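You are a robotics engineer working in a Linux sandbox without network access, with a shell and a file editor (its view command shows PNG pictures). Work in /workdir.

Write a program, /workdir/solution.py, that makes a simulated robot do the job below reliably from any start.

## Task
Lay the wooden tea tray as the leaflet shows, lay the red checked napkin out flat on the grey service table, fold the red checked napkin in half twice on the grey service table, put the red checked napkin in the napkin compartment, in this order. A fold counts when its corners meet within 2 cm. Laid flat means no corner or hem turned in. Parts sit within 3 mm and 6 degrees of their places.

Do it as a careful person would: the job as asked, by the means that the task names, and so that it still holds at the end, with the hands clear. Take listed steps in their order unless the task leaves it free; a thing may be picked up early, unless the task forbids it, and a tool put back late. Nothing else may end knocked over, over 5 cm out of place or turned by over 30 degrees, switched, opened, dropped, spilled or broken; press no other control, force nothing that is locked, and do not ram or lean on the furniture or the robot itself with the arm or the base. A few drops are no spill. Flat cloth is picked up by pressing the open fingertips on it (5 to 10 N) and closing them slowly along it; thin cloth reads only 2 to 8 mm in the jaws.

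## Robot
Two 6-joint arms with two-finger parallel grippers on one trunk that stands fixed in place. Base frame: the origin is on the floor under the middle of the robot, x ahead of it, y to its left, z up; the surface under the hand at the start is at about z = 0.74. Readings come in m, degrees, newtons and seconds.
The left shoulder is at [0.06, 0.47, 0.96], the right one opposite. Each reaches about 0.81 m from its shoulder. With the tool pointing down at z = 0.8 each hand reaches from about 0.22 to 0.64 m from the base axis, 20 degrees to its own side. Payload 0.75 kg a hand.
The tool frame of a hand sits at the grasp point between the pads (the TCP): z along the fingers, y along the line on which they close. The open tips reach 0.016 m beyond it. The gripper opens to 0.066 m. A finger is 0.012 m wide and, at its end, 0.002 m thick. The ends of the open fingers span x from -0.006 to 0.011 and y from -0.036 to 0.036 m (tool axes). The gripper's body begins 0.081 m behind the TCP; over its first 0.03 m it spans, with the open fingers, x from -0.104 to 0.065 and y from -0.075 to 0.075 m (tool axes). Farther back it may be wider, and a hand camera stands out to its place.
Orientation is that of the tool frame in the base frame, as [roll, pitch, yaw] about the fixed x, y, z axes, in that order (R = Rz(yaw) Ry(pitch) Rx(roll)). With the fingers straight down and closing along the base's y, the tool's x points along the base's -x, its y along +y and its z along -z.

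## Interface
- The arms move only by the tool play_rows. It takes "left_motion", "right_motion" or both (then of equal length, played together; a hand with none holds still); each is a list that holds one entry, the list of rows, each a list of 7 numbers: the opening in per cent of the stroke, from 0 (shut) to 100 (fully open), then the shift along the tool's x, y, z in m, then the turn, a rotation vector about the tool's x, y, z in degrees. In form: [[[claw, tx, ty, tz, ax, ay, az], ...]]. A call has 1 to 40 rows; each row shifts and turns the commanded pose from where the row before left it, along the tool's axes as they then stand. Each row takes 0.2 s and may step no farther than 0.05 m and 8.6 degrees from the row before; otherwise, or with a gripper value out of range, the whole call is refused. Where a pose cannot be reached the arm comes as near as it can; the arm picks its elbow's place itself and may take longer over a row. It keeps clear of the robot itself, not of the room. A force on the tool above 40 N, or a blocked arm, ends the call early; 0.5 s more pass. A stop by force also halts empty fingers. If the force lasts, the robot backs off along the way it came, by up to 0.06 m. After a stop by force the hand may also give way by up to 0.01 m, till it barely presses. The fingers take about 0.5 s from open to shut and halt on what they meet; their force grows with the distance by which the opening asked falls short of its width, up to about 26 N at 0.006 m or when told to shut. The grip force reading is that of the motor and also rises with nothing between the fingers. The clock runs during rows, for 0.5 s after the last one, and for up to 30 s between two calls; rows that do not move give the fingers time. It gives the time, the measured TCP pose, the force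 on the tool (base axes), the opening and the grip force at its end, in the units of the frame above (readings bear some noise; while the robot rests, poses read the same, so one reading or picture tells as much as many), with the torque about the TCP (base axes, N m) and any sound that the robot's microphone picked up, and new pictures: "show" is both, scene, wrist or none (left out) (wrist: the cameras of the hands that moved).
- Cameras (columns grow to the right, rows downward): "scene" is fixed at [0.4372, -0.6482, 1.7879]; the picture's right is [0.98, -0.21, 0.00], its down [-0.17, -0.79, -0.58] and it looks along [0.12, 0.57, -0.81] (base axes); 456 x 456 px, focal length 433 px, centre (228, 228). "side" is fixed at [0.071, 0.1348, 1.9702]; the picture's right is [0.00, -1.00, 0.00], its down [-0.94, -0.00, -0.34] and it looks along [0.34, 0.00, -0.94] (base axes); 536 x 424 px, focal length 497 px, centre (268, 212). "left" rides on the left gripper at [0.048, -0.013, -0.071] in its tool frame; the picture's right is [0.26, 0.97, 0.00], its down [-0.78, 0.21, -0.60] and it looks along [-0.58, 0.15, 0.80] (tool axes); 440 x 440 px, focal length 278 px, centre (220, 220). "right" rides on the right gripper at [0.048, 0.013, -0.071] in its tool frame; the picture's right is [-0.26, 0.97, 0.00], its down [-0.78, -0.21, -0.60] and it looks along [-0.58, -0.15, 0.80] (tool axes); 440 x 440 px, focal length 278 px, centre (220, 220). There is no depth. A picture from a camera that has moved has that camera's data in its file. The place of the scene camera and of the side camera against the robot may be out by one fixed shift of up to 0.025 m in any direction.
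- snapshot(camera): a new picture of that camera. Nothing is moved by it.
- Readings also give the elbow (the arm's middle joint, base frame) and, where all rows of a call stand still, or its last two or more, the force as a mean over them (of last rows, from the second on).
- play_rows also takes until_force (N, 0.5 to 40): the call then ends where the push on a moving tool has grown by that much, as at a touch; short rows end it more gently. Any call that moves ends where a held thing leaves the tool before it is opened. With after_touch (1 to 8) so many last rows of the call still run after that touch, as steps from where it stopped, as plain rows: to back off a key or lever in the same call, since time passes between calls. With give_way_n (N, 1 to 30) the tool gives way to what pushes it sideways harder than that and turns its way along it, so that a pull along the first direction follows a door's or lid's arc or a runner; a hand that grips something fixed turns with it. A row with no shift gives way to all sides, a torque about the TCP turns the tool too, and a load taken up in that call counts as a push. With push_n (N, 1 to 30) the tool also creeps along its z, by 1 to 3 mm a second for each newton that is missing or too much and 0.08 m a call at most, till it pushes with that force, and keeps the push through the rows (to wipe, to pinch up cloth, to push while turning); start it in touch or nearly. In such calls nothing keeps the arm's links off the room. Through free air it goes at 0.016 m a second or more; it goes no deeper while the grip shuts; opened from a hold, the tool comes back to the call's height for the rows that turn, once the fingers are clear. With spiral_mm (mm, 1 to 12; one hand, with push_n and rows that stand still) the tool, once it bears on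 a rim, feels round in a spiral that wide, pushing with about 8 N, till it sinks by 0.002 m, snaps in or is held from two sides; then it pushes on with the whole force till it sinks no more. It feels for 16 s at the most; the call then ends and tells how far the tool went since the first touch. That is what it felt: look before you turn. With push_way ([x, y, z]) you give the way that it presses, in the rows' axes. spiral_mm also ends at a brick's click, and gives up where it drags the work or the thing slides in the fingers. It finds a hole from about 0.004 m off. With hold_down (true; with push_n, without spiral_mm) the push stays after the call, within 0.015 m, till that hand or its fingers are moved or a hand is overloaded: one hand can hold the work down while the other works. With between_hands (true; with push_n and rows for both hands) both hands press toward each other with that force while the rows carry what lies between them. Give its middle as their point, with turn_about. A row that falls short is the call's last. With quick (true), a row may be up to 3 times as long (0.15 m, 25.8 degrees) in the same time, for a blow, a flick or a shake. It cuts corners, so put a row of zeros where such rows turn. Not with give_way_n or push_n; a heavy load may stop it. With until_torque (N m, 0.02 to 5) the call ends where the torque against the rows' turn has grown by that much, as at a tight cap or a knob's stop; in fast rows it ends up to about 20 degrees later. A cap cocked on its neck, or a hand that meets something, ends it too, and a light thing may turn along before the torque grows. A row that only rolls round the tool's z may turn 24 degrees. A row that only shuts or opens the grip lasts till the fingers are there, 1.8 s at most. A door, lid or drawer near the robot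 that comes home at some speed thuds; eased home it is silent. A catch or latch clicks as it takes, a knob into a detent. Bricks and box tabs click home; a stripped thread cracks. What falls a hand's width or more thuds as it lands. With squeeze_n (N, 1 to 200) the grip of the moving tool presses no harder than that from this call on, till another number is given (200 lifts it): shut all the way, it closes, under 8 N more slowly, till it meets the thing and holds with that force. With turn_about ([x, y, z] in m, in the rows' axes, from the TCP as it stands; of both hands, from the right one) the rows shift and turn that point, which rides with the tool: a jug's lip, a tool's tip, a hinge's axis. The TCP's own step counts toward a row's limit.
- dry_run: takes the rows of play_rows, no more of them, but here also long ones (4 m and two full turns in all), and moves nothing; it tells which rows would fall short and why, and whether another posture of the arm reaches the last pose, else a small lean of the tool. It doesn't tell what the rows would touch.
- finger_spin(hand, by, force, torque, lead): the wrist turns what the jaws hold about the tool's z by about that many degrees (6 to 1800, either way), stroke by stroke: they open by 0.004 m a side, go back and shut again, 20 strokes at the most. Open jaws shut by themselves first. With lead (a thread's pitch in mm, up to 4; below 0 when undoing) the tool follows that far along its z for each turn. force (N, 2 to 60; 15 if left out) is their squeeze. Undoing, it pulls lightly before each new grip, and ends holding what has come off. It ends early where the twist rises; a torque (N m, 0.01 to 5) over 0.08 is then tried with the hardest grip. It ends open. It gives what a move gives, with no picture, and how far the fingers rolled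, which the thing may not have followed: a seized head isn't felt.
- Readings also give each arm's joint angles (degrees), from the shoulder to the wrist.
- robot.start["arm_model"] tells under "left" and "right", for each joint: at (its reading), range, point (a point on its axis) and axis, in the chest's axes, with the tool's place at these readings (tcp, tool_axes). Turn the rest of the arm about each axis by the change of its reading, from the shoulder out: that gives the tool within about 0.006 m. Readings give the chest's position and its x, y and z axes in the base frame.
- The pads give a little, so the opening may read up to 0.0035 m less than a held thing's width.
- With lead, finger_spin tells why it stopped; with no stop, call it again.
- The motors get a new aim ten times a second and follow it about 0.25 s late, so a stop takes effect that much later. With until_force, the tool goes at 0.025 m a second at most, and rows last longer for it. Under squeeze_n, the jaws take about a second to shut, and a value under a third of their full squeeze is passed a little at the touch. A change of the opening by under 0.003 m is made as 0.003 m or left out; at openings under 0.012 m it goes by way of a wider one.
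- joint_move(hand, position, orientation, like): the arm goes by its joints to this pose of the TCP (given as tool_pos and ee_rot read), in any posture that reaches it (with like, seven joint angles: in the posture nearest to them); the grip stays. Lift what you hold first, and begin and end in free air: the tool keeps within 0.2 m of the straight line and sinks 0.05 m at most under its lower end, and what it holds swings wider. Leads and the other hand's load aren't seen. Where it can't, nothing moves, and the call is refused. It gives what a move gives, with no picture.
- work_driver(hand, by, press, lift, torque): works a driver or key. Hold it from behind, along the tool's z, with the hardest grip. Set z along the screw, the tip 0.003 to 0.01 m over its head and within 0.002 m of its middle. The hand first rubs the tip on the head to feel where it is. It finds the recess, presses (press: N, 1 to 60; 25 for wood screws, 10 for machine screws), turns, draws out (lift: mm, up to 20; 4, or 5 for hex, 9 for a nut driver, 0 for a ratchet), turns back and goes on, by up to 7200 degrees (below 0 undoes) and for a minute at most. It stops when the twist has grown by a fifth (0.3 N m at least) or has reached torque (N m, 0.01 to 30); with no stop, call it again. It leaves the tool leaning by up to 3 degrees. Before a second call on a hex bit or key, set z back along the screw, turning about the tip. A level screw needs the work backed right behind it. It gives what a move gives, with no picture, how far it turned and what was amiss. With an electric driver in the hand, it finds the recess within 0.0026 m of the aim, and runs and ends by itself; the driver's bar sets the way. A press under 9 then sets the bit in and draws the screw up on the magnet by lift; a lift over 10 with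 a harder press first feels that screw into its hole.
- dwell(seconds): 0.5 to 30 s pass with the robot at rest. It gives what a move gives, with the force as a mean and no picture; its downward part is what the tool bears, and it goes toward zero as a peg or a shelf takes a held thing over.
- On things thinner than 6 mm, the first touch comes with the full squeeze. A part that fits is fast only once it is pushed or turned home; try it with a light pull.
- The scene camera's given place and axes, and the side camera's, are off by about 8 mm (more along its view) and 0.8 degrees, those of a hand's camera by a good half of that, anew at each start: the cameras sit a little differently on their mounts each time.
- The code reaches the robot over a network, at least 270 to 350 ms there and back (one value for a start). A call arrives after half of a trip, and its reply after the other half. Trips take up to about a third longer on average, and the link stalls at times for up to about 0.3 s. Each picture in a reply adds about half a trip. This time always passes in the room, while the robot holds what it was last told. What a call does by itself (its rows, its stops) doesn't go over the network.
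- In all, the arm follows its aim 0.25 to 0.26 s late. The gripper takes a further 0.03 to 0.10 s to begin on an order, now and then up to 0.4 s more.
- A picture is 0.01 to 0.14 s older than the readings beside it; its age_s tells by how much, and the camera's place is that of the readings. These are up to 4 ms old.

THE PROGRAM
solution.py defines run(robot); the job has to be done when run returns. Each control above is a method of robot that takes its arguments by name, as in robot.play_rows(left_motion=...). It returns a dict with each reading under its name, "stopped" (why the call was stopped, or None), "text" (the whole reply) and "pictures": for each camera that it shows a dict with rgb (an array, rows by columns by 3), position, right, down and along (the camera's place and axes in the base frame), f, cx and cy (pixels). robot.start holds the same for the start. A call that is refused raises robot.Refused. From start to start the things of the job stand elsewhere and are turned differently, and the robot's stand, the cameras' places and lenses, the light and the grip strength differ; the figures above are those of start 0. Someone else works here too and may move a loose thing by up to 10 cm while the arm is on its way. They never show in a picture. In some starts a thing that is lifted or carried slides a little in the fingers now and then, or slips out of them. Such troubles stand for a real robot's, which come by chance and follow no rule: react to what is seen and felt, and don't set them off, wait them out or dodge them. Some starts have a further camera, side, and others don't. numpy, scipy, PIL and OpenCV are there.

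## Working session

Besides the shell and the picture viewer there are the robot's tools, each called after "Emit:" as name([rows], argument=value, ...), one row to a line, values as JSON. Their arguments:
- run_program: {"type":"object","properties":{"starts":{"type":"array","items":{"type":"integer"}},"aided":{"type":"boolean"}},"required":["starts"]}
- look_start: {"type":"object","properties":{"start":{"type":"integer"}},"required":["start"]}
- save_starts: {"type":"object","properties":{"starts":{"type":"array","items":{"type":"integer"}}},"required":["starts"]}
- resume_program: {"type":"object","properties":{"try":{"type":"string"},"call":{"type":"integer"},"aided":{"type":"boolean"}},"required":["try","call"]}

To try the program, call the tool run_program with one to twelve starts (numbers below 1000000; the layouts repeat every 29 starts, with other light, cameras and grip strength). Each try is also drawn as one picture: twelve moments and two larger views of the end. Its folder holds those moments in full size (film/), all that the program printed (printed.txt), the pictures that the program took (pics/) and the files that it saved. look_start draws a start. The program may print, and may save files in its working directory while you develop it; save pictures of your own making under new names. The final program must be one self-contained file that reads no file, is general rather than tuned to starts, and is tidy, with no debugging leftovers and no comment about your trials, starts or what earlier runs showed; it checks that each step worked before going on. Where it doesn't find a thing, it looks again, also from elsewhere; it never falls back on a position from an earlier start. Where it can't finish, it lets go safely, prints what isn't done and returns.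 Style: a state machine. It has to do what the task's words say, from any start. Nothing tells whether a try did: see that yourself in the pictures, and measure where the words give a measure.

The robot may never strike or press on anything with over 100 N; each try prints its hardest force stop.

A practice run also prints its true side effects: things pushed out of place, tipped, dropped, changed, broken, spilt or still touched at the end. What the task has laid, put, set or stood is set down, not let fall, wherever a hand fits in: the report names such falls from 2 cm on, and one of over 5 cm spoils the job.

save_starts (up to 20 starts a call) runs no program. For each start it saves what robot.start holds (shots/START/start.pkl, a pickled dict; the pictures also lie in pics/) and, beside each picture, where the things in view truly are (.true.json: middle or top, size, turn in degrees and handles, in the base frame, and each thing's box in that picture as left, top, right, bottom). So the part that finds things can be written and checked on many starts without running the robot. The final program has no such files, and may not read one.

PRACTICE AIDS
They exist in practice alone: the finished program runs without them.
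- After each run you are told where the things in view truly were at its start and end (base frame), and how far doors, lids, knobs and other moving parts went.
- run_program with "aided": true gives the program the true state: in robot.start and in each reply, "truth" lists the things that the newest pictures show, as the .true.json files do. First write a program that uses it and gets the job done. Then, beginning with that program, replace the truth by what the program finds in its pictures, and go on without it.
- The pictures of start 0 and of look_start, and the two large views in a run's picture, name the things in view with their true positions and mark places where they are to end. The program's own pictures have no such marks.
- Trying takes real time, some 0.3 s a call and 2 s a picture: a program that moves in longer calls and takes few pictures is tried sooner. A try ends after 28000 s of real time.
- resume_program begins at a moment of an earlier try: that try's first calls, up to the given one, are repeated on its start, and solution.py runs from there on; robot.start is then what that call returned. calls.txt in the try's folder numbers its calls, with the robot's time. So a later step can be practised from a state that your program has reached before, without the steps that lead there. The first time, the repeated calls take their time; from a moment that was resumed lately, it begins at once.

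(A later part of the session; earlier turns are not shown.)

```bash
cd /workdir/dev; cat src/l_folder.py
```

```text
# ---------------------------------------------------------------- the napkin

AHEAD, LEFTWARD = np.eye(3)[:2]
CORNER_SIGNS = np.array([[1, 1, 0], [-1, 1, 0], [-1, -1, 0], [1, -1, 0]])
FIRST_LAY = ((0.26, 0.165), (0.21, 0.145), (0.16, 0.128), (0.1, 0.09), (0.04, 0.037), (0.0, 0.012))
SECOND_LAY = ((0.232, 0.156, 0.5), (0.19, 0.146, 0.63), (0.15, 0.132, 0.75), (0.11, 0.105, 0.88),
              (0.07, 0.07, 1.0), (0.035, 0.038, 0.88), (0.0, 0.012, 0.6))       # way left, height, share of the roll
SECOND_LAY_TILT = {"left": 0.015, "right": -0.01}    # so that the loose corners land before the crease does
SECOND_LAY_ROLL = {"left": -5, "right": -25}
SECOND_LAY_DRIFT = 0.02    # draws the upper layers towards the open side, where the lowest one tends to stick out
PINCH_MARGIN = 0.003       # the fingertips land this far short of the upper layer, so that they bear on the lower one
SHOVEL_TILT = 30
WHEEL_BACK = 20     # turning too far and back again undoes the lag of the lowest layer


class Folder:
    """Lays the napkin out, folds it and stows it.

    Each fold is made by pinching the napkin at both ends of its middle line, lifting it till both halves hang
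    side by side, and drawing it down onto the table. The middle line runs along one edge of a pale stripe.
    """

    def __init__(self, rig, room):
        self.rig, self.room = rig, room
        self.near = self.spot

    @property
    def spot(self):
        """Where the napkin is laid out: beside the tray, and short of any tea things that still stand beyond."""
        wall = self.room.tray.p[1] + TRAY_HALF[1]
        halfway = [(wall + pose.p[1] - 0.035) / 2 for pose in self.room.parts.values() if pose.p[1] > wall + 0.3]
        return np.array([self.room.tray.p[0] - 0.02, max(min([max(wall + 0.19, 0.05)] + halfway), wall + 0.175), TABLE_Z])

    def through(self, *stations, **options):
        """Takes the hands through stations, each a pose by hand."""
        stopped = self.rig.follow({hand: [station[hand] for station in stations] for hand in stations[0]}, **options)
        print('  ! gap',round(1000*min(map(gap_between,stations)))) if len(stations[0])>1 and min(map(gap_between,stations))<.011 else 0  # DEV
        if stopped:
            raise Trouble(f"the hands were stopped: {stopped}")

    def survey(self):
        """Looks at the napkin with both hands' cameras, from more places till all of its rim has been seen."""
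        views, cloth = [], None
        for aside in ((0, 0), (0.07, 0), (-0.07, 0.02), (0.05, -0.06), (0, 0.15)):
            over = np.clip(self.near + [*aside, 0], [0.33, -0.05, 0], [0.5, 0.25, 1])
            if min(self.rig[hand].pose.p[2] for hand in HANDS) < TRAVEL_HEIGHT - 0.01:
                self.through({hand: self.rig[hand].pose.raised(max(TRAVEL_HEIGHT - self.rig[hand].pose.p[2], 0))
                              for hand in HANDS})
            self.through(Span(over, 90, 0.36, (0, 0)).poses(0.25), opening=FULL_OPENING, step=0.04, rest=1, show=True)
            views += self.rig.views.values()
            with suppress(Trouble):
                cloth = Cloth(views, self.near)
                self.near = cloth.centre
                if cloth.hidden.mean() < 0.01:
                    break
        if cloth is None:
            raise Trouble("the napkin is not in sight")
        DEV.seen(self,cloth,len(views))  # DEV
        return cloth

    def inspect(self, hand, point, z=TABLE_Z):
        """Looks at the folded napkin with one hand's camera, the other hand out of the way."""
        self.rig.park(OTHER[hand])
        views, cloth = [], None
        for roll in (0, 60, -60):
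            self.rig.travel(hand, best_viewpoint(self.rig[hand], self.room, at_height(point, z), 0.25, roll),
                            opening=FULL_OPENING, rest=1, show=True)
            views.append(self.rig.views[hand])
            with suppress(Trouble):
                cloth = Cloth(views, point, 0.2, z + 0.004)
                point = cloth.centre
                if cloth.hidden.mean() < 0.01:
                    break
        if cloth is None:
            raise Trouble("the napkin is not in sight")
        self.near = cloth.centre
        DEV.seen(self,cloth,len(views))  # DEV
        return cloth

    def lies_flat(self, cloth):
        """Whether the napkin lies open and smooth on its spot."""
        pose = cloth.pose
        return (cloth.area > 0.96 * NAPKIN_SIDE ** 2 and cloth.sides.min() > NAPKIN_SIDE - 0.009
                and norm(pose.p - self.spot) < 0.02 and abs(bearing(pose.R[:, 0])) < 5)

    def towing(self, hand, cloth):
        """The way along which a finger of this hand takes a corner on its side to where it belongs.

        Cloth follows a pull and buckles under a push, so it is the corner that has to go more outwards.
        """
        start, goal, options = cloth.pose, Pose(self.spot), []
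        for index in (0, 1) if hand == "left" else (3, 2):
            signs = CORNER_SIGNS[index]
            corner = signs * NAPKIN_SIDE / 2
            slack = start.inverse()(at_height(cloth.corners[index], TABLE_Z)) - corner
            pull = (goal(corner) - start(corner + slack)) @ start.R @ signs
            options += [(pull - 0.5 * sum(inset), corner - signs * [*inset, 0], slack, signs)
                        for inset in product(np.arange(0.03, 0.17, 0.02), (0.026, 0.05, 0.075))]
        options.sort(key=lambda option: -option[0])
        for (_, place, slack, signs), lean in product(options, (0, 10, -10, 20, -20, 30)):
            points = [Pose(start.p + share * (goal.p - start.p), spin(bearing(start.R[:, 0]) * (1 - share)))
                      (place + (1 - share) * slack + 0.001 * share * signs) for share in (0, 0.33, 0.67, 1)]
            path = [standing_on(point, hand_axes(hand, point, lean)) for point in points]
            if (at_ease(hand, path[0].raised(0.04), *path)
                    and not any(self.room.rise(*hand_balls(pose, 0.016)) for pose in path)):
                print('   drag',hand,mm(place[:2]),lean,'by',mm((points[-1]-points[0])[:2]))  # DEV
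                return path
        raise Trouble(f"the {hand} hand can't get at the napkin")

    def square_up(self, cloth):
        """Draws the open napkin to its spot, and smooth, under a fingertip of each hand."""
        paths = {hand: self.towing(hand, cloth) for hand in HANDS}
        self.through(*[{hand: paths[hand][0].raised(height) for hand in HANDS} for height in (0.14, 0.05)],
                     opening=0.016, step=0.04)
        pressed = press_down(self.rig, {hand: paths[hand][0] for hand in HANDS}, 3)
        sunk = {hand: self.rig[hand].pose.p[2] - paths[hand][0].p[2] - 0.004 for hand in HANDS}
        self.through(*[{hand: paths[hand][k].raised(sunk[hand]) for hand in HANDS} for k in (1, 2, 3)],
                     step=0.008, rest=1, **pressed)
        self.through(*[{hand: paths[hand][-1].raised(height) for hand in HANDS} for height in (0.02, 0.14)], step=0.02)
        self.near = self.spot

    def look_at_ends(self, span, opening, bands, side, hemless=None):
        """Hovers over both ends of a span. Gives for each the point where the middle line meets the edge,
        and the breadth of the lower layer that lies bare there; the line runs on one `side` of its stripe."""
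        rig = self.rig
        self.through(span.poses(0.12), span.poses(0.055), opening=opening, rest=1, show=True)
        found, views = {}, dict(rig.views)
        for hand in HANDS:
            end, outward, pictures = span.end(hand), span.outward(hand), [views[hand]]
            for aside in (0.025, -0.025, None):
                try:
                    reach, strip = Cloth(pictures, end, 0.1, hem=0.02 * (hand != hemless)).edge(end, outward, 0.018)
                    break
                except Trouble:
                    if aside is None:
                        raise
                    rig.go(hand, span.pose(hand, 0.08).shifted(aside * outward), rest=1, show=True)
                    pictures.append(rig.views[hand])
            if abs(reach - 0.01) > 0.035:
                raise Trouble("the napkin is not where it was")
            edge = end + reach * outward
            offset = max((stripe_beside(view, edge, -outward, bands[hand](strip)) for view in pictures),
                         key=lambda stripe: stripe[1])[0]
            found[hand] = edge + offset * np.cross(UP, -outward) + STRIPE_WIDTH / 2 * side, strip
            print('   end',hand,'reach %.1f strip %.1f offset %.1f'%(reach*1000,strip*1000,offset*1000),len(pictures))  # DEV
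        return found

    def take_up(self, span, pressed, sound):
        """Lifts the pinches a little, or undoes them if they aren't sound; gives the span that they hold."""
        rig = self.rig
        if min(rig[hand].opening for hand in HANDS) < EMPTY_PINCH or not sound:
            spread(rig, HANDS, pressed)
            raise Trouble("a pinch hasn't taken the napkin as it should")
        span = span.through(*(toe_of(rig[hand]) for hand in HANDS))
        self.through(span.poses(0.03), opening=0.0, step=0.01, rest=1)
        self.check_hold(HANDS)
        return span

    def check_hold(self, hands):
        if min(self.rig[hand].opening for hand in hands) < THINNEST_HOLD:
            raise Trouble("the napkin has slipped out of the fingers")

    def release(self, poses, way):
        self.rig.grip(poses, 0.022, 1)
        self.through(*[{hand: pose.shifted(ahead * way + up * UP) for hand, pose in poses.items()}
                       for ahead, up in ((0.012, 0.006), (0.03, 0.025), (0.02, 0.13))], step=0.015)

    def fold_once(self, cloth):
        """Lays the near half on the far half, with the crease on the far side."""
        rig, pose, opening = self.rig, cloth.pose, 0.045
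        span, near = Span(pose.p, bearing(pose.R[:, 1]), NAPKIN_SIDE - 0.03, (0, 8)), -pose.R[:, 0]
        self.through(span.poses(0.2), opening=opening, step=0.045)
        ends = self.look_at_ends(span, opening, {"left": lambda _: (0.01, 0.018), "right": lambda _: (0.004, 0.016)},
                                 near, hemless="right")
        span = span.through(*(ends[hand][0] - 0.012 * span.outward(hand) for hand in HANDS))
        pressed = land(rig, {hand: span.upright(hand) for hand in HANDS}, 6, near,
                       lambda hand: (toe_of(rig[hand]) - span.end(hand)) @ near, {"left": 0.0025, "right": 0.0025})
        gather(rig, HANDS, pressed)
        print('   shut w',*[round(rig[h].opening*1e4) for h in HANDS],'drift 0 0')  # DEV
        span = self.take_up(span, pressed, max(rig[hand].opening for hand in HANDS) < WAD)
        end = replace(span, centre=np.array([max(self.spot[0] - 0.008, 0.44), 0.06, 0]), bearing=90, leans=(2, 20))
        stations = [replace(end, centre=end.centre - back * AHEAD).poses(height) for back, height in FIRST_LAY]
        self.through(replace(span, leans=(4, 18)).poses(0.17), step=0.025)
        self.through({hand: pose.raised(0.012) for hand, pose in stations[0].items()}, stations[0], step=0.025, rest=1)
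        self.through(*stations[1:], step=0.02, rest=1)
        self.release(stations[-1], AHEAD)
        self.near = at_height(end.centre - 0.075 * AHEAD, TABLE_Z)

    def pinch_across(self, cloth, choosy):
        """Pinches the once folded napkin at the middle of its crease and of its open side."""
        rig, pose, opening = self.rig, cloth.pose, 0.05
        far, left = pose.R[:, 0], pose.R[:, 1]
        span = Span(pose.p - 0.003 * far, bearing(far), 0.15, (0, 20), (True, False)).leaning()
        self.through({"left": span.pose("left", 0.16).shifted(np.array([0.02, 0.08, 0])),
                      "right": span.pose("right", 0.16).shifted(-0.06 * LEFTWARD)}, opening=opening, step=0.04)
        ends = self.look_at_ends(span, opening, {"left": lambda _: (0.012, 0.026),
                                                 "right": lambda strip: (strip + 0.011, strip + 0.02)}, left)
        (crease, _), (edge, strip) = ends.values()
        inset = np.clip(strip, 0.005, 0.018) - PINCH_MARGIN
        span = span.through(crease - 0.017 * far, edge + inset * far - 0.001 * left).leaning()
        rig.grip(["left"], 0.044, 1)

        def miss(hand):
            if hand == "right":
                return (toe_of(rig[hand]) - span.end(hand)) @ left
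            offset = stripe_beside(rig.look(hand), toe_of(rig[hand]), -far, (0.022, 0.034))[0]
            return offset - STRIPE_WIDTH / 2 + 0.0015

        def even():
            """The left hand has drawn in as much cloth from either side."""
            view, point = rig.look("left"), toe_of(rig["left"])
            stripes = [aside - stripe_beside(view, point + aside * left, -far, (0.012, 0.024), 0.016)[0]
                       for aside in (0.024, -0.03)]
            print('   stripes',mm(stripes))  # DEV
            return np.allclose(stripes, (0.0183, -0.0258), atol=0.005)

        pressed = land(rig, {hand: span.upright(hand) for hand in HANDS}, 6, left, miss, {"left": 0.0012, "right": 0.003})
        print('   balanced %.1f %.1f'%(1000*miss('left'),1000*miss('right')),'along',*['%.1f'%(1000*(toe_of(rig[h])-span.end(h))@far) for h in HANDS],span.leans)  # DEV
        gather(rig, HANDS, pressed)
        print('   shut w',*[round(rig[h].opening*1e4) for h in HANDS],'drift 0 0')  # DEV
        sound = not choosy or (all(pinch_thickness(rig[hand]) < DOUBLE_WAD[hand] for hand in HANDS) and even())
        print('   thick %.0f force %.0f'%(1e4*pinch_thickness(rig['right']),rig['right'].squeeze))  # DEV
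        if sound and rig["right"].opening > EMPTY_PINCH and pinch_thickness(rig["right"]) < TWO_LAYERS:
            span = replace(span, leans=(span.leans[0], span.leans[1] + 4))
            self.bite_again(span, pressed)
        return self.take_up(span, pressed, sound)

    def bite_again(self, span, pressed):
        """The right hand has gathered only the lower layer: it leaves that ridge standing and gathers the upper one."""
        rig, arm = self.rig, self.rig["right"]
        rig.grip(["right"], 0.014, 2, **pressed)
        rig.go("right", arm.pose.raised(0.025), step=0.01)
        goal = span.upright("right").shifted(-(PINCH_MARGIN + 0.009) * span.outward("right"))
        rig.go("right", goal.raised(0.025), opening=0.048, rest=2)
        DEV.pic(self,'bite','right')  # DEV
        pressed = press_down(rig, {"right": goal}, 5)
        balance(rig, ["right"], pressed)
        gather(rig, ["right"], pressed)
        print('   again w',round(arm.opening*1e4),round(arm.squeeze))  # DEV
        DEV.pic(self,'bitten','right')  # DEV

    def fold_again(self, cloth, choosy):
        """Folds the halves together and lays them down with the spine towards the robot, the crease to the left."""
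        span = self.pinch_across(cloth, choosy)
        end = replace(span, centre=np.array([np.clip(self.spot[0] - 0.048, 0.32, 0.335), 0.07, 0]), bearing=90,
                      length=span.length + 0.002)
        swing = level(end.centre + 0.225 * AHEAD + SECOND_LAY_DRIFT * LEFTWARD - span.centre)
        carried = [replace(span, centre=span.centre + share * swing, length=span.length + 0.002 * share,
                           leans=(span.leans[0], span.leans[1] + 3 * (1 - share)),
                           bearing=span.bearing + share * (90 - span.bearing)) for share in (0, 0.25, 0.5, 0.75)]
        self.through(*[{"left": each.pose("left", 0.18), "right": each.pose("right", 0.165)} for each in carried],
                     step=0.025)
        stations = [{hand: replace(end, centre=end.centre + back * AHEAD + SECOND_LAY_DRIFT * min(back / 0.07, 1) * LEFTWARD)
                     .pose(hand, height + SECOND_LAY_TILT[hand] * min(back / 0.11, 1), SECOND_LAY_ROLL[hand] * roll)
                     for hand in HANDS} for back, height, roll in SECOND_LAY]
        self.through({hand: pose.raised(0.016) for hand, pose in stations[0].items()}, stations[0], step=0.025, rest=2)
        self.through(*stations[1:], step=0.045, rest=1)
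        print('   held w',*[round(self.rig[h].opening*1e4) for h in HANDS])  # DEV
        self.release(stations[-1], -AHEAD)
        self.through({hand: stations[-1][hand].shifted(np.array([0.03, side * 0.12, 0.2]))
                      for hand, side in zip(HANDS, (1, -1))}, step=0.045)
        self.near = at_height(end.centre + 0.075 * AHEAD, TABLE_Z)

    def wheel(self, cloth, turning):
        """Turns the folded napkin on the table under two pressed fingers, and brings it in line with its compartment."""
        rig, start = self.rig, cloth.centre + 0.003 * UP
        end = at_height(self.room.tray(COMPARTMENT + [0, 0.33, 0]), start[2])
        angles = np.r_[np.linspace(0, turning + WHEEL_BACK, 7), turning + WHEEL_BACK / 2, turning]
        for forward in (-90, 180, 0, 90):
            path = [reaching("left", start + min(k / 6, 1) * (end - start), facing(forward + angle, 0))
                    for k, angle in enumerate(angles)]
            if np.ptp([joints_of("left", pose)[5] for pose in path]) < 150 and at_ease("left", *path):
                break
        rig.park("right")
        rig.travel("left", path[0].raised(0.04), opening=0.062, rest=1)
        pressed = press_down(rig, {"left": path[0]}, 7)
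        balance(rig, ["left"], pressed)
        sunk = rig["left"].pose.p[2] - path[0].p[2] - 0.004
        self.through(*[{"left": pose.raised(sunk)} for pose in path[1:]], step=0.012, rest=1, **pressed)
        rig.go("left", path[-1].raised(0.02), path[-1].raised(0.15), step=0.02)
        self.near = end

    def draw_top_layer(self, cloth, recess):
        """Slides the top layer's corner out to the others under lightly pressed fingertips."""
        rig, pull = self.rig, unit(recess) * min(norm(recess) - 0.003, 0.015)
        start = reaching("right", cloth.corners[0] - recess - 0.036 * heading(cloth.yaw + 45) + 0.002 * UP,
                         facing(cloth.yaw, 0))
        print('   pull',mm(pull[:2]),'rise %.0f'%(1000*self.room.rise(*hand_balls(start.shifted(pull),.02),.004)),np.round(start.R[:,2],2))  # DEV
        rig.travel("right", start.raised(0.04), opening=0.02, rest=1)
        pressed = press_down(rig, {"right": start}, 2)
        end = rig["right"].pose.shifted(pull)
        self.through({"right": end.raised(-0.003)}, step=0.004, rest=1, **pressed)
        rig.go("right", end.raised(0.02), end.raised(0.12), step=0.015)

    def take_spine(self, cloth):
        """The left hand holds the napkin down while a finger of the right one pushes its spine up into the jaws."""
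        rig, arm, opening = self.rig, self.rig["right"], 0.034
        inward = heading(cloth.yaw + 90)
        reaches = [cloth.edge(cloth.centre + along * heading(cloth.yaw), -inward, 0.012)[0] for along in (-0.045, 0, 0.045)]
        spine, forward = cloth.centre - reaches[1] * inward, cloth.yaw + np.degrees((reaches[0] - reaches[2]) / 0.09)
        inward, axes = heading(forward + 90), turn(SHOVEL_TILT * heading(forward)) @ facing(forward, 0)
        finger = TIP - [0, opening / 2, 0]
        start = Pose(spine - 0.012 * inward - axes @ finger, axes)
        hold = max((standing_on(spine + 0.125 * inward + 0.004 * UP, facing(*option))
                    for option in product((90, -90), sorted(range(-24, 25, 4), key=abs))),
                   key=lambda pose: (at_ease("left", pose),
                                     min(gap_between({"left": pose, "right": start.shifted(0.03 * inward)}), 0.02)))
        print('   shovel',at_ease('right',start),'gap',round(1000*gap_between({'left':hold,'right':start.shifted(.03*inward)})),'fw %.0f'%forward,np.round(hold.R[:,2],2),np.round(hold.R[:,0],2))  # DEV
        rig.travel("right", start.raised(0.06).shifted(-0.02 * inward), opening=opening)
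        rig.travel("left", hold.raised(0.04), opening=0.05, rest=1)
        rig.grip(["left"], 0.05, 1, hold_down=True, **press_down(rig, {"left": hold}, 5))
        rig.settle({"right": start.raised(0.012)}, within=0.002, tries=2)
        rig.go("right", start.raised(-0.003), step=0.005, rest=1)
        pressed = {"push_n": 2, "push_way": (-axes[2]).tolist()}
        rig.grip(["right"], opening, 2, **pressed)
        stroke = arm.pose.R.T @ inward * ((spine - arm.pose(finger)) @ inward + 0.017)
        rig.play({"right": 6 * [[still(opening)[0], *stroke / 6, 0, 0, 0]] + [still(opening)]}, **pressed)
        print('   in',np.round(1000*(arm.pose(finger)-spine),1))  # DEV
        gather(rig, ["right"], pressed, -axes[:, 1])
        rig.go("left", hold.raised(0.02), hold.raised(0.15).shifted(0.05 * inward), step=0.02)
        point = at_height(arm.pose(TIP) - 0.008 * inward, TABLE_Z + 0.02)
        self.through({"right": reaching("right", point, facing(forward, 0))}, opening=0.0, step=0.008, rest=1)
        print('   spine w',round(arm.opening*1e4))  # DEV
        self.check_hold(["right"])

    def draw_in(self):
        """Draws the napkin by its spine over the tray's rim and lays it in the compartment."""
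        tray = self.room.tray
        axes, inward = facing(bearing(tray.R[:, 0]), 0), tray.R[:, 1]
        stations = [{"right": reaching("right", tray(COMPARTMENT + [0.008, across, height - TRAY_FLOOR]), axes)}
                    for across, height in ((0.18, 0.06), (0.08, 0.06), (0.01, 0.036), (-0.058, 0.018))]
        if DEV.trace: [(DEV.say(self,f'stow{k}'),self.through(st,step=.025)) for k,st in enumerate(stations)]; DEV.say(self,'stow4'); stations=stations[-1:]  # DEV
        self.through(*stations, step=0.025, rest=1)
        self.check_hold(["right"])
        self.rig.grip(["right"], 0.022, 2)
        self.through(*[{"right": stations[-1]["right"].shifted(up * UP - 0.018 * inward)} for up in (0.022, 0.12)],
                     step=0.012)
        self.near = tray(COMPARTMENT)
```

```bash
cd /workdir/dev; cat src/k_cloth.py src/g_folding.py; cat src/d_arms.py
```

```text
# ---------------------------------------------------------------- pressing and pinching cloth

THINNEST_HOLD = 0.0007
EMPTY_PINCH = 0.0011
TWO_LAYERS = 0.0033     # a pinch that holds both layers is at least so thick
WAD = 0.0048            # a single layer that is thicker has bunched up
DOUBLE_WAD = {"left": 0.0048, "right": 0.0065}      # the same for the crease, and for the two loose edges


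def platform_gap(pose):
    centres, radii = hand_balls(pose, 0.0)
    beyond = np.maximum(centres[:, [0, 2]] - [PLATFORM_FRONT, PLATFORM_TOP], 0)
    return np.min(np.linalg.norm(beyond, axis=1) - radii)


def at_ease(hand, *poses):
    """Whether the arm takes these poses well inside its reach, and clear of the robot's platform."""
    return all(within_reach(hand, pose) and np.all(joints_of(hand, pose)[[2, 4]] > (33, 22))
               and platform_gap(pose) > 0.01 for pose in poses)


def gap_between(poses):
    """How near the two hands and forearms come to each other."""
    balls = []
    for hand in HANDS:
        waist, elevation = joints_of(hand, poses[hand])[:2]
        elbow = SHOULDERS[hand] + UPPER_ARM * (spin(waist) @ turn([0, -elevation, 0]))[:, 0]
        centres, radii = hand_balls(poses[hand], 0.024)
        balls.append((np.r_[centres, np.linspace(centres[len(HAND_BALLS) - 1], elbow, 8)], np.r_[radii, 8 * [0.035]]))
    (left, left_radii), (right, right_radii) = balls
    return np.min(np.linalg.norm(left[:, None] - right, axis=2) - left_radii[:, None] - right_radii)


def reaching(hand, point, axes):
    """The finger ends at a point, with the hand tipped from these axes no more than the arm's reach demands."""
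    hinge = np.cross(unit(level(point - SHOULDERS[hand])), UP)
    poses = [Pose(point - tipped @ TIP, tipped)
             for tipped in (turn(hinge * angle) @ axes for angle in sorted(range(-60, 61, 2), key=abs))]
    return next((pose for pose in poses if within_reach(hand, pose)), poses[0])


@dataclass
class Span:
    """Both hands on one line over the table, the left one ahead along its bearing, the jaws closing across it."""
    centre: np.ndarray
    bearing: float
    length: float
    leans: tuple
    cameras_inward: tuple = (False, False)

    def outward(self, hand):
        return heading(self.bearing) * (1 if hand == "left" else -1)

    def end(self, hand, height=0.0):
        return at_height(self.centre + self.length / 2 * self.outward(hand), TABLE_Z + height)

    def through(self, left, right):
        return replace(self, centre=(left + right) / 2, bearing=bearing(left - right), length=norm(level(left - right)))

    def upright(self, hand, height=0.0):
        """A hand's pose at its end of the line, with both fingertips equally high."""
        index, outward = HANDS.index(hand), self.outward(hand)
        lean = self.leans[index]
        return standing_on(self.end(hand, height), facing(bearing(outward), -lean) if self.cameras_inward[index]
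                           else facing(bearing(-outward), lean))

    def pose(self, hand, height, roll=0.0):
        """The same, rolled about the line as nearly by the given angle as the arm allows."""
        def allowed(pose):
            joints = joints_of(hand, pose)
            return within_reach(hand, pose) and platform_gap(pose) > 0.014 and joints[4] > 24 and abs(joints[5]) < 150

        upright = self.upright(hand, height)
        rolled = [upright.turned(turn(angle * heading(self.bearing)), self.end(hand, height))
                  for angle in sorted(range(-60, 61), key=lambda angle: abs(angle - roll))]
        return next(chain(filter(allowed, rolled), (pose for pose in rolled if within_reach(hand, pose))), upright)

    def poses(self, height):
        return {hand: self.pose(hand, height) for hand in HANDS}

    def leaning(self):
        """The same span with the least leans that keep the hands in reach and apart."""
        for leans in sorted(product(range(-20, 21, 2), range(8, 45, 2)), key=lambda pair: np.hypot(pair[0] - 4, pair[1])):
            tried = replace(self, leans=leans)
            poses = {hand: tried.upright(hand) for hand in HANDS}
            if all(at_ease(hand, pose, pose.raised(0.055)) for hand, pose in poses.items()) and gap_between(poses) > 0.014:
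                return tried
        raise Trouble("the hands can't both get at the napkin")


def pinch_thickness(arm):
    """The opening of the shut jaws, with what the squeeze has pressed out of it."""
    return arm.opening + 0.000036 * arm.squeeze


def toe_of(arm):
    return arm.pose(toe(arm.pose.R))


def fingertip_heights(arm):
    return toe_of(arm)[2] + arm.pose.R[2, 1] * arm.opening * np.array([-0.5, 0.5])


def finger_slope(arm):
    return np.degrees(arm.pose.R[2, 1])


def press_down(rig, goals, push):
    """Sets the fingertips on the cloth; gives the options that keep them pressed on it."""
    rig.settle({hand: goal.raised(0.014) for hand, goal in goals.items()}, within=0.0015, tries=2)
    paths = {}
    for hand, goal in goals.items():
        outward = unit(level(goal.p - SHOULDERS[hand]))
        braced = goal.turned(turn(0.8 * np.cross(UP, outward)), goal(TIP))
        paths[hand] = [goal.raised(0.006), braced.shifted(-0.003 * outward - 0.004 * UP)]
    rig.follow(paths, step=0.005, rest=1)
    pressed = {"push_n": push, "push_way": unit(sum(-goal.R[2] for goal in goals.values())).tolist()}
    rig.play({hand: 3 * [still(rig[hand].claw)] for hand in goals}, **pressed)
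    return pressed


def land(rig, goals, push, across, miss, allowed):
    """Presses the hands down, and again a little aside, till each misses its line by no more than is allowed."""
    aims = dict(goals)
    for tries_left in (3, 2, 1, 0):
        pressed = press_down(rig, aims, push)
        misses = {hand: miss(hand) for hand in goals}
        print('   land',*['%.1f'%(1000*m) for m in misses.values()])  # DEV
        if not tries_left or all(abs(misses[hand]) < allowed[hand] for hand in goals):
            break
        aims = {hand: aims[hand].shifted(-0.7 * np.clip(misses[hand], -0.005, 0.005) * across) for hand in goals}
        rig.follow({hand: [rig[hand].pose.raised(0.014)] for hand in goals}, step=0.01)
    balance(rig, goals, pressed)
    return pressed


def rock(rig, angles, pressed):
    rows = {}
    for hand, angle in angles.items():
        axes, rest = rig[hand].pose.R, still(rig[hand].claw)
        roll = axes.T @ unit(np.cross(axes[:, 1], UP)) * angle
        rows[hand] = [[rest[0], *(toe(axes) - turn(roll) @ toe(axes)), *roll], rest, rest]
    rig.play(rows, **pressed)


def balance(rig, hands, pressed):
    """Rocks the pressed hands onto one fingertip and then the other, and levels them so that both bear."""
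    heights = {hand: [] for hand in hands}
    for finger, slope in enumerate((1.8, -1.8)):
        rock(rig, {hand: slope - finger_slope(rig[hand]) for hand in hands}, pressed)
        for hand in hands:
            heights[hand].append(fingertip_heights(rig[hand])[finger])
    level_at = {hand: np.clip(np.degrees(np.diff(heights[hand])[0] / rig[hand].opening), -1.3, 1.3) for hand in hands}
    for attempt in range(3):
        errors = {hand: level_at[hand] - finger_slope(rig[hand]) for hand in hands}
        if max(map(abs, errors.values())) < 0.15:
            break
        rock(rig, {hand: (error + 0.15 * np.sign(error) * (attempt == 0 or error < 0)) * (abs(error) >= 0.15)
                   for hand, error in errors.items()}, pressed)


def gather(rig, hands, pressed, pinned=np.zeros(3)):
    """Shuts the pressed fingers slowly; the finger on the `pinned` side, if one is given, stays where it is."""
    rows = {}
    for hand in hands:
        widths, toward = np.r_[np.linspace(rig[hand].claw, 0.0125, 8), 0.004, 0.004], rig[hand].pose.R.T @ pinned
        rows[hand] = [[100 * after / FULL_OPENING * (after > 0.01), *toward * (before - after) / 2, 0, 0, 0]
                      for before, after in zip(widths, widths[1:])]
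        rig[hand].direction[1] = -1
    rig.play(rows, **pressed)
    if max(rig[hand].opening for hand in hands) > 0.0055:
        rig.grip(hands, 0.0, 2, **pressed)


def spread(rig, hands, pressed):
    """Undoes a pinch: the fingers open on the cloth, drawing it flat again, and are lifted off."""
    rig.grip(hands, 0.014, 1, **pressed)
    rig.grip(hands, 0.06, 7, **pressed)
    rig.follow({hand: [rig[hand].pose.raised(height) for height in (0.02, 0.12)] for hand in hands}, step=0.015)


# ---------------------------------------------------------------- hands on the table

def facing(forward, lean):
    """Tool axes with the camera behind, the fingers leaning forward, and the jaws closing across that."""
    return spin(forward) @ turn([0, -lean, 0]) @ DOWN


def toe(axes):
    """The point between the finger ends that meets the table first, in the tool frame."""
    return TIP - [0.005 * np.clip(axes[2, 0] / 0.1, -1, 1), 0, 0]


def standing_on(point, axes):
    return Pose(point - axes @ toe(axes), axes)


# ---------------------------------------------------------------- the arms

UPPER_ARM, FOREARM, HAND_LENGTH = 0.3059, 0.3, 0.2
SHOULDERS = {"left": np.array([0.06, 0.47, 0.96]), "right": np.array([0.06, -0.47, 0.96])}
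DOWN = np.diag([-1.0, 1.0, -1.0])
TRAVEL_HEIGHT = TABLE_Z + 0.135
PARKED = {"left": Pose(np.array([0.32, 0.42, 0.96]), DOWN), "right": Pose(np.array([0.30, -0.40, 0.96]), DOWN)}
ROW_LIMITS = (0.0495, 8.5)
TOOL_IN_WRIST = np.array([[0.0, 0.0, 1.0], [0.0, 1.0, 0.0], [-1.0, 0.0, 0.0]])


def joints_of(hand, pose):
    """Waist, upper arm elevation, elbow bend, forearm roll, wrist pitch and wrist roll for a tool pose."""
    wrist = pose.p - HAND_LENGTH * pose.R[:, 2] - SHOULDERS[hand]
    span = min(norm(wrist), UPPER_ARM + FOREARM - 1e-4)
    elevation = np.degrees(np.arcsin(unit(wrist)[2])
                           + np.arccos((UPPER_ARM ** 2 + span ** 2 - FOREARM ** 2) / (2 * UPPER_ARM * span)))
    bend = np.degrees(np.arccos((span ** 2 - UPPER_ARM ** 2 - FOREARM ** 2) / (2 * UPPER_ARM * FOREARM)))
    forearm = spin(bearing(wrist)) @ turn([0, bend - elevation, 0])
    wrist_angles = Rotation.from_matrix(forearm.T @ pose.R @ TOOL_IN_WRIST.T).as_euler("XYX", degrees=True)
    return np.r_[bearing(wrist), elevation, bend, wrist_angles]


def pose_of(hand, joints):
    waist, elevation, bend = joints[:3]
    upper = spin(waist) @ turn([0, -elevation, 0])
    forearm = upper @ turn([0, bend, 0])
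    R = forearm @ Rotation.from_euler("XYX", joints[3:], degrees=True).as_matrix() @ TOOL_IN_WRIST
    return Pose(SHOULDERS[hand] + UPPER_ARM * upper[:, 0] + FOREARM * forearm[:, 0] + HAND_LENGTH * R[:, 2], R)


def within_reach(hand, pose):
    """Whether the arm takes this pose with some room left in every joint."""
    waist, elevation, bend, roll, pitch, wrist_roll = joints_of(hand, pose)
    return (abs(waist) < 110 and 12 < elevation < 125 and 27 < bend < 150
            and abs(roll) < 100 and 18 < pitch < 119 and abs(wrist_roll) < 165)


def joint_lag(joints, direction):
    """How far the command has to lead the joints against sag and friction, by the way each last moved."""
    lever = np.cos(np.radians(joints[1]))
    friction = np.array([0.1, 0.39 + 0.55 * lever, 0.34, 0.15, 0.17, 0.1])
    return np.array([0, lever, 0, 0, 0, 0]) + friction * direction


def hand_axes(hand, point, lean=0.0, roll=0.0):
    """Fingers down, leaning away from the shoulder towards a point, rolled about their own axis."""
    return spin(bearing(point - SHOULDERS[hand])) @ turn([0, -lean, 0]) @ spin(roll) @ DOWN


def between(hand, start, end, share):
    """A pose on the straight way between two; wide turns go the way round that the wrist allows."""
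    point, change = start.p + share * (end.p - start.p), turn_vector(end.R @ start.R.T)
    first, last = joints_of(hand, start), joints_of(hand, end)
    if norm(change) > 60 or abs(last[5] - first[5]) > 120:
        return Pose(point, pose_of(hand, first + share * (last - first)).R)
    return Pose(point, turn(share * change) @ start.R)


def fine_enough(poses, step, angle):
    return all(norm(b.p - a.p) <= step and norm(turn_vector(b.R @ a.R.T)) <= angle for a, b in zip(poses, poses[1:]))


def still(opening):
    """A row that only sets the jaws."""
    return [100 * opening / FULL_OPENING] + 6 * [0]


class Arm:
    """One arm: its latest readings, its calibration and the state of its joints' friction."""

    def __init__(self, hand, start):
        self.hand = hand
        self.offsets, self.shift = np.zeros(6), np.zeros(3)
        self.direction = np.zeros(6)
        self.claw = FULL_OPENING
        self.read(start)
        given = self.reading.inverse() @ View(start["pictures"][hand]).camera
        self.given_mount = self.mount = Pose(given.p, turn(turn_vector(given.R)))

    def read(self, reply):
        angles = Rotation.from_euler("xyz", reply[self.hand + "_ee_rot"], degrees=True)
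        self.reading = Pose(np.array(reply[self.hand + "_tool_pos"], float), angles.as_matrix())
        self.opening = reply[self.hand + "_grip_width"]
        self.squeeze = reply[self.hand + "_finger_force"]
        self.force = np.array(reply[self.hand + "_wrist_force"], float)

    def pose_at(self, joints):
        return pose_of(self.hand, joints + self.offsets).shifted(self.shift)

    @property
    def pose(self):
        return self.pose_at(joints_of(self.hand, self.reading))

    def view(self, picture):
        view = View(picture, self.pose @ self.mount)
        hide_fingers(view, self.pose, self.opening)
        return view

    def rows(self, poses, opening):
        """The rows that take the tool through these true poses, and the joints' direction after each."""
        joints, direction = joints_of(self.hand, self.reading), self.direction
        command = pose_of(self.hand, joints + joint_lag(joints, direction))
        rows, directions = [], []
        for pose in poses:
            wanted = joints_of(self.hand, pose.shifted(-self.shift)) - self.offsets
            direction, joints = np.clip(direction + (wanted - joints) / 0.06, -1, 1), wanted
            following = pose_of(self.hand, joints + joint_lag(joints, direction))
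            step, command = command.inverse() @ following, following
            rows.append([100 * opening / FULL_OPENING, *step.p, *turn_vector(step.R)])
            directions.append(direction)
        return np.round(rows, 6), directions


class Rig:
    """The two arms and the calls that move them. Poses are true poses of the tool, by hand."""

    def __init__(self, robot):
        self.robot = robot
        self.arms = {hand: Arm(hand, robot.start) for hand in HANDS}
        self.views = {}

    def __getitem__(self, hand):
        return self.arms[hand]

    def play(self, rows, show=False, **options):
        """Plays rows by hand; gives the reason if the call was stopped."""
        motions = {hand + "_motion": [np.asarray(rows[hand], float).tolist()] for hand in rows}
        reply = self.robot.play_rows(**motions, show="wrist" if show else "none", **options)
        for arm in self.arms.values():
            arm.read(reply)
        for hand in rows:
            self[hand].claw = rows[hand][-1][0] / 100 * FULL_OPENING
        self.views = {hand: self[hand].view(picture) for hand, picture in reply["pictures"].items()}
        blocked = len(rows) > 1 and "would meet" in reply["text"]
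        return reply["stopped"] or ("the robot kept clear of itself" if blocked else None)

    def plan_rows(self, paths, opening, step, rest, pace):
        poses = {hand: [self[hand].pose] for hand in paths}
        for leg in zip(*paths.values()):
            count = 1
            while True:
                legs = {hand: [between(hand, poses[hand][-1], end, share) for share in np.linspace(0, 1, count + 1)]
                        for hand, end in zip(paths, leg)}
                if count > 120 or all(fine_enough(part, pace * step, pace * 7) for part in legs.values()):
                    break
                count += 1 + count // 4
            for hand in paths:
                poses[hand] += legs[hand][1:]
        return {hand: self[hand].rows(route[1:] + rest * route[-1:], self[hand].claw if opening is None else opening)
                for hand, route in poses.items()}

    def follow(self, paths, opening=None, step=0.03, rest=0, show=False, **options):
        """Takes the hands through their lists of poses in step with each other."""
        for pace in (1.0, 0.75, 0.5):
            plans = self.plan_rows(paths, opening, step, rest, pace)
            steps = np.concatenate([rows for rows, _ in plans.values()])[:, 1:].reshape(-1, 2, 3)
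            if np.all(np.linalg.norm(steps, axis=2) < ROW_LIMITS):
                break
        total = len(steps) // len(paths)
        for part in np.array_split(np.arange(total), -(-total // 40)):
            stopped = self.play({hand: plans[hand][0][part] for hand in paths}, show and part[-1] == total - 1, **options)
            for hand in paths:
                self[hand].direction = plans[hand][1][part[-1]]
            if stopped:
                return stopped
        return None

    def go(self, hand, *poses, **options):
        return self.follow({hand: poses}, **options)

    def travel(self, hand, pose, **options):
        """Goes to a pose by a way that is high enough to pass over all that stands on the table."""
        ends = (self[hand].pose, pose)
        if norm(level(pose.p - ends[0].p)) > 0.02 or norm(turn_vector(pose.R @ ends[0].R.T)) > 10:
            ends = [end.raised(max(TRAVEL_HEIGHT - end.p[2], 0.0)) for end in ends]
        stops = [stop for stop, same in zip(ends, (self[hand].pose, pose)) if stop.p[2] > same.p[2] + 0.002]
        stopped = self.go(hand, *stops, pose, step=0.04, **options)
        if stopped:
            raise Trouble(f"the {hand} hand was stopped on its way: {stopped}")

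    def park(self, hand):
        if norm(self[hand].pose.p - PARKED[hand].p) > 0.03:
            self.travel(hand, PARKED[hand], opening=FULL_OPENING)

    def settle(self, goals, within=0.001, tries=5, **options):
        """Repeats a move until the readings agree with the goals."""
        for _ in range(tries):
            away = {hand: [goal] for hand, goal in goals.items() if norm(self[hand].pose.p - goal.p) > within
                    or norm(turn_vector(self[hand].pose.R @ goal.R.T)) > 500 * within}
            if not away or self.follow(away, rest=1, **options):
                return

    def grip(self, hands, opening, rows=3, **options):
        """Opens or shuts the fingers evenly over so many rows, with the hands at rest."""
        ramps = {hand: np.linspace(self[hand].claw, opening, rows + 1)[1:] for hand in hands}
        return self.play({hand: [still(width) for width in ramp] for hand, ramp in ramps.items()}, **options)

    def look(self, hand):
        return self[hand].view(self.robot.snapshot(camera=hand)["pictures"][hand])
```

```bash
cd /workdir/dev; cat src/a_base.py src/b_edges.py; sed -n 1,30p src/e_tray.py; cat t_ly.py; cat f1.py; cat build.py; ls
```

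```text
"""Lays the tea tray, folds the napkin twice and puts it in its compartment.

Lengths are in metres and angles in degrees, in the robot's base frame unless said otherwise.
"""
from collections import Counter
from contextlib import suppress
from dataclasses import dataclass, field, replace
from itertools import chain, product

import cv2
import numpy as np
from scipy import ndimage
from scipy.optimize import least_squares
from scipy.spatial.transform import Rotation

HANDS = ("left", "right")
OTHER = dict(zip(HANDS, reversed(HANDS)))
UP = np.array([0.0, 0.0, 1.0])
TABLE_Z = 0.74


class Trouble(Exception):
    """A step did not work out; the state machine decides what follows."""


# ---------------------------------------------------------------- geometry

def turn(vector):
    return Rotation.from_rotvec(vector, degrees=True).as_matrix()


def turn_vector(matrix):
    return Rotation.from_matrix(matrix).as_rotvec(degrees=True)


def spin(angle):
    return turn(angle * UP)


def norm(vector):
    return float(np.linalg.norm(vector))


def unit(vector):
    return vector / np.maximum(np.linalg.norm(vector, axis=-1, keepdims=True), 1e-12)


def wrap(angle, period=360.0):
    return (angle + period / 2) % period - period / 2


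def bearing(vector):
    return float(np.degrees(np.arctan2(vector[1], vector[0])))


def heading(angle):
    a = np.radians(angle)
    return np.stack([np.cos(a), np.sin(a), 0 * a], -1)


def at_height(point, z):
    return np.array([point[0], point[1], z])


def level(vector):
    return at_height(vector, 0.0)


@dataclass
class Pose:
    p: np.ndarray
    R: np.ndarray = field(default_factory=lambda: np.eye(3))

    def __matmul__(self, other):
        return Pose(self.p + self.R @ other.p, self.R @ other.R)

    def __call__(self, points):
        return self.p + np.asarray(points) @ self.R.T

    def inverse(self):
        return Pose(-self.R.T @ self.p, self.R.T)

    def shifted(self, by):
        return Pose(self.p + by, self.R)

    def raised(self, by):
        return self.shifted(by * UP)

    def turned(self, R, about):
        return Pose(about + R @ (self.p - about), R @ self.R)


def upright(pose):
    return Pose(pose.p, spin(bearing(pose.R[:, 0])))


# ---------------------------------------------------------------- pictures and edge models

LIGHT, GREEN, WARM = 0, 1, 2


class View:
    """A picture with the pose of its camera (x right, y down, z along the view)."""

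    def __init__(self, picture, camera=None):
        axes = np.stack([picture[k] for k in ("right", "down", "along")], 1)
        self.camera = camera or Pose(np.array(picture["position"], float), axes)
        self.picture, self.rgb = picture, picture["rgb"]
        self.f = picture["f"]
        self.centre = np.array([picture["cx"], picture["cy"]]) - 0.5
        self.clear = np.ones(self.rgb.shape[:2], np.float32)
        r, g, b = np.moveaxis(cv2.GaussianBlur(self.rgb.astype(np.float32), (0, 0), 0.7), 2, 0)
        total = r + g + b
        scale = max(float(np.percentile(total, 70)), 60.0)
        self.channels = [total / scale, 3 * (g - r) / scale, 3 * (r - b) / scale]

    def project(self, points):
        local = (np.asarray(points) - self.camera.p) @ self.camera.R
        return self.centre + self.f * local[..., :2] / np.maximum(local[..., 2:], 1e-3)

    def on_plane(self, pixels, z):
        flat = (np.asarray(pixels, float) - self.centre) / self.f
        rays = np.concatenate([flat, np.ones_like(flat[..., :1])], -1) @ self.camera.R.T
        return self.camera.p + rays * (z - self.camera.p[2]) / np.minimum(rays[..., 2:], -1e-3)

    def sees(self, points):
        return sample(self.clear, self.project(points)) > 0.99


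def sample(image, pixels, outside=0.0):
    """Bilinear values of an image at an array of pixel positions."""
    where = [pixels[..., 1], pixels[..., 0]]
    return ndimage.map_coordinates(image, where, order=1, cval=outside)


@dataclass
class Outline:
    """Points on a thing's edges; a channel rises (sign 1), falls (-1) or does either (0) along `across`."""
    points: np.ndarray
    along: np.ndarray
    across: np.ndarray
    sign: np.ndarray
    channel: np.ndarray

    def __add__(self, other):
        return Outline(*(np.concatenate(pair) for pair in zip(vars(self).values(), vars(other).values())))

    def __getitem__(self, chosen):
        return Outline(*(values[chosen] for values in vars(self).values()))


def ring(radius, z, sign, channel=LIGHT, centre=(0.0, 0.0), count=60):
    angles = np.arange(count) * 360.0 / count
    return Outline(at_height(centre, z) + radius * heading(angles), heading(angles + 90), heading(angles),
                   np.full(count, sign), np.full(count, channel))


def segment(start, end, across, sign, channel=LIGHT, count=20):
    start, end = np.array(start, float), np.array(end, float)
    points = start + (np.arange(count)[:, None] + 0.5) / count * (end - start)
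    return Outline(points, np.tile(unit(end - start), (count, 1)), np.tile(np.array(across, float), (count, 1)),
                   np.full(count, sign), np.full(count, channel))


def edge_profiles(view, outline, pose, reach):
    """How strongly the picture changes at half-pixel steps across each projected outline point."""
    pixels = view.project(pose(outline.points))
    tangent = unit(view.project(pose(outline.points + 1e-4 * outline.along)) - pixels)
    normal = tangent[:, ::-1] * [1, -1]
    outward = view.project(pose(outline.points + 1e-4 * outline.across)) - pixels
    normal *= np.where(np.sum(normal * outward, 1) < 0, -1, 1)[:, None]
    steps = np.arange(-reach - 1.5, reach + 1.51, 0.5)
    grid = pixels[:, None] + steps[:, None] * normal[:, None]
    values = np.zeros(grid.shape[:2])
    for channel in np.unique(outline.channel):
        rows = outline.channel == channel
        for side in (-1, 0, 1):
            values[rows] += sample(view.channels[channel], grid[rows] + side * tangent[rows, None]) / 3
    slope = values[:, 4:] - values[:, :-4]
    slope = np.where(outline.sign[:, None] == 0, np.abs(slope), slope * outline.sign[:, None])
    clear = ndimage.minimum_filter1d(sample(view.clear, grid), 7, axis=1)[:, 2:-2] > 0.99
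    return pixels, normal, steps[2:-2], slope * clear, clear[:, clear.shape[1] // 2]


def nearest_edges(view, outline, pose, reach):
    """For each outline point: the edge found near it, its normal, its strength, and whether it is in view."""
    pixels, normal, steps, slope, visible = edge_profiles(view, outline, pose, reach)
    inner = slope[:, 1:-1]
    peaks = (inner >= slope[:, :-2]) & (inner > slope[:, 2:])
    appeal = peaks * np.sqrt(np.maximum(inner, 0)) * np.exp(-0.5 * (steps[1:-1] / (0.7 * reach)) ** 2)
    rows, best = np.arange(len(pixels)), np.argmax(appeal, 1) + 1
    before, peak, after = (slope[rows, best + k] for k in (-1, 0, 1))
    offset = steps[best] + 0.25 * np.clip((before - after) / np.minimum(before - 2 * peak + after, -1e-9), -1, 1)
    strength = np.where(appeal.max(1) > 0, peak, 0.0)
    return pixels + offset[:, None] * normal, normal, strength, visible


@dataclass
class Fit:
    """A fitted pose, the shares of the outline that were confirmed and in view, and the confirming edges."""
    pose: Pose
    support: float
    seen: float
    points: np.ndarray
    edges: np.ndarray
    normal: np.ndarray


def fit_outline(view, shape, start, spread, reaches, prior=None):
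    """Moves and turns a model until its outline lies on the picture's edges.

    shape(pose) gives the outline; spread holds the prior's widths (three shifts, three turns).
    """
    prior, pose = prior or start, start
    spread = np.maximum(np.array(spread, float), 1e-7)
    probe = np.array([1e-4] * 3 + [0.05] * 3)

    def varied(base, change):
        return Pose(base.p + change[:3], turn(change[3:]) @ base.R)

    for reach in reaches:
        outline = shape(pose)
        edges, normal, strength, visible = nearest_edges(view, outline, pose, reach)
        trust = np.clip(strength / 0.08, 0, 1) ** 2

        def misses(candidate):
            return np.sum((view.project(candidate(outline.points)) - edges) * normal, 1)

        now = misses(pose)
        slopes = np.stack([(misses(varied(pose, d)) - now) / d.sum() for d in np.diag(probe)], 1) * spread
        drift = np.r_[pose.p - prior.p, turn_vector(pose.R @ prior.R.T)] / spread
        change = np.zeros(6)
        for width in np.geomspace(reach, max(0.15 * reach, 0.45), 5):
            weight = trust / (1 + ((now + slopes @ change) / width) ** 2) ** 2
            normal_matrix = (slopes.T * weight) @ slopes + np.eye(6)
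            change = -np.linalg.solve(normal_matrix, (slopes.T * weight) @ now + drift)
        pose = varied(pose, change * spread)
    hits = (np.abs(misses(pose)) < 0.9) & (strength > 0.035) & visible
    return Fit(pose, hits.sum() / max(visible.sum(), 1), visible.mean(), outline.points[hits], edges[hits], normal[hits])


# ---------------------------------------------------------------- the tray, and calibration on it

TRAY_HALF, TRAY_HEIGHT, TRAY_FLOOR, MAT_TOP = (0.176, 0.123), 0.026, 0.006, 0.008
LARGE_MAT, SMALL_MAT = np.array([0.103, -0.036, MAT_TOP]), np.array([0.103, 0.074, MAT_TOP])
MAT_RADII = (0.046, 0.031)
COMPARTMENT, COMPARTMENT_HALF = np.array([-0.069, 0.0, TRAY_FLOOR]), (0.1, 0.116)


class Plan:
    """A grid on a level plane onto which pictures are laid flat; rows run along x, columns along y."""

    def __init__(self, low, high, cell, z=TABLE_Z):
        self.low, self.cell = at_height(low, z), cell
        counts = np.round((np.array(high[:2]) - low[:2]) / cell).astype(int)
        self.points = self.at(np.moveaxis(np.indices(counts), 0, -1))

    def at(self, cells):
        cells = np.asarray(cells, float)
        return self.low + self.cell * np.concatenate([cells, 0 * cells[..., :1]], -1)

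    def cells(self, points):
        return (np.asarray(points) - self.low)[..., :2] / self.cell

    def laid(self, view, image):
        return sample(image, view.project(self.points)).astype(np.float32)


def tray_outline(pose, view):
import sys,json,glob,os; sys.path.insert(0,'/workdir')
from PIL import Image,ImageDraw
from solution import *
d='/workdir/runs/054_start267'
def load(n):
    j=json.load(open(f'{d}/pics/{n}.json')); j['rgb']=np.array(Image.open(f'{d}/pics/{n}.png').convert('RGB')); return j
tiles=[]
for n in ('110_left','113_left','114_left','116_left','118_left','123_left','125_left','128_left','101_left'):
    v=View(load(n)); den,fit=spot_lying_infuser(v,np.array([.38,.38,.74]),.2)
    c=fit.pose([0,0,.024]); print(n,'%.4f sup %.2f seen %.2f'%(den,fit.support,fit.seen),c.round(3),'yaw %.0f'%bearing(fit.pose.R[:,2]),'dist %.2f'%norm(v.camera.p-c))
    px=v.project(fit.pose(lying_outline(fit.pose,v).points)); m=v.project(c); h=int(0.05*v.f/norm(v.camera.p-c))
    im=Image.fromarray(v.rgb).crop((int(m[0])-h,int(m[1])-h,int(m[0])+h,int(m[1])+h)).resize((360,360),Image.BICUBIC); D=ImageDraw.Draw(im)
    for p in (px+.5-[int(m[0])-h,int(m[1])-h])*180/h: D.ellipse([p[0]-1,p[1]-1,p[0]+1,p[1]+1],fill=(255,255,0))
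    tiles.append(np.array(im))
Image.fromarray(np.vstack([np.hstack(tiles[k:k+3]) for k in (0,3,6)])).save('/workdir/view/a.png')
exec(open('/workdir/dev/dv.py').read())
DEV.napkin_only=False; DEV.verbose=True
"""build.py [dev [extra.py]] : joins src/*.py into ../solution.py"""
import glob,sys,re
s=''.join(open(f).read() for f in sorted(glob.glob('/workdir/dev/src/*.py')))
if len(sys.argv)>1:
    if len(sys.argv)>2: s+='\n\n'+open(sys.argv[2]).read()
    s+="\n\nimport sys; sys.path.insert(0,'/workdir/dev')\nfrom harness import wrap as hwrap\nnp.set_printoptions(precision=3,suppress=True,linewidth=200)\nrun=hwrap(run)\n"
else: s=''.join(l for l in s.splitlines(True) if '# DEV' not in l)
open('/workdir/solution.py','w').write(s); print(len(s.splitlines()),'lines')
__pycache__
ba.pkl
ba2.py
ba_data.py
build.py
calls.py
common.py
dv.py
e1.py
e2.py
e3.py
e55.py
ed.py
err2.py
err_model.py
f1.py
f2search.py
fingers_ba.py
fric.py
g.npy
harness.py
hover.py
jit.pkl
jit.py
kin0.py
lib.py
mk.py
mock.py
mock2.py
mock3.py
n1.py
o.sh
old
oldlib.py
p.sh
p1.py
p2.py
p3.py
p4.py
partdata.py
phases.py
probe_base.py
q.sh
r.sh
r52.py
resid.py
score.py
sheet.py
show.py
shw.py
slack.py
slides.py
src
t44.py
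t46.py
t_260.py
t_abs.py
t_al.py
t_all.py
t_bias.py
t_cloth.py
t_end.py
t_f1.py
t_f1r.py
t_f1v.py
t_f1w.py
t_f2.py
t_far.py
t_flat.py
t_flat2.py
t_gain.py
t_gap.py
t_gap2.py
t_gap3.py
t_hang.py
t_held.py
t_heldpot.py
t_hem.py
t_inf.py
t_lev.py
t_lid.py
t_ln.py
t_ly.py
t_m.py
t_mesh.py
t_near.py
t_np.py
t_p2.py
t_part2.py
t_pl.py
t_pot.py
t_rec.py
t_rec2.py
t_redo.py
t_reg.py
t_reg2.py
t_rel.py
t_rel2.py
t_short.py
t_shut.py
t_shut2.py
t_shut3.py
t_shut4.py
t_spot.py
t_st.py
t_stage.py
t_stripe.py
t_sur.py
t_tk.py
t_top_data.py
t_top_show.py
t_turn0.py
t_turn1.py
t_u2.py
t_under.py
t_v.py
t_w.py
t_w2.py
t_w3.py
t_wr.py
t_yaw.py
tab.py
tang.py
tidy1.py
tidy2.py
top.pkl
top.py
trace.py
tray_ba.py
x42.py
x43.py
x44.py
x45.py
x46.py
x47.py
x48.py
x49.py
x50.py
xf.py
xg.py
xn.py
xo.py
xp.py
xq.py
xr.py
xs.py
xt.py
xu.py
xv.py
xw.py
xx.py
zoom.py
```

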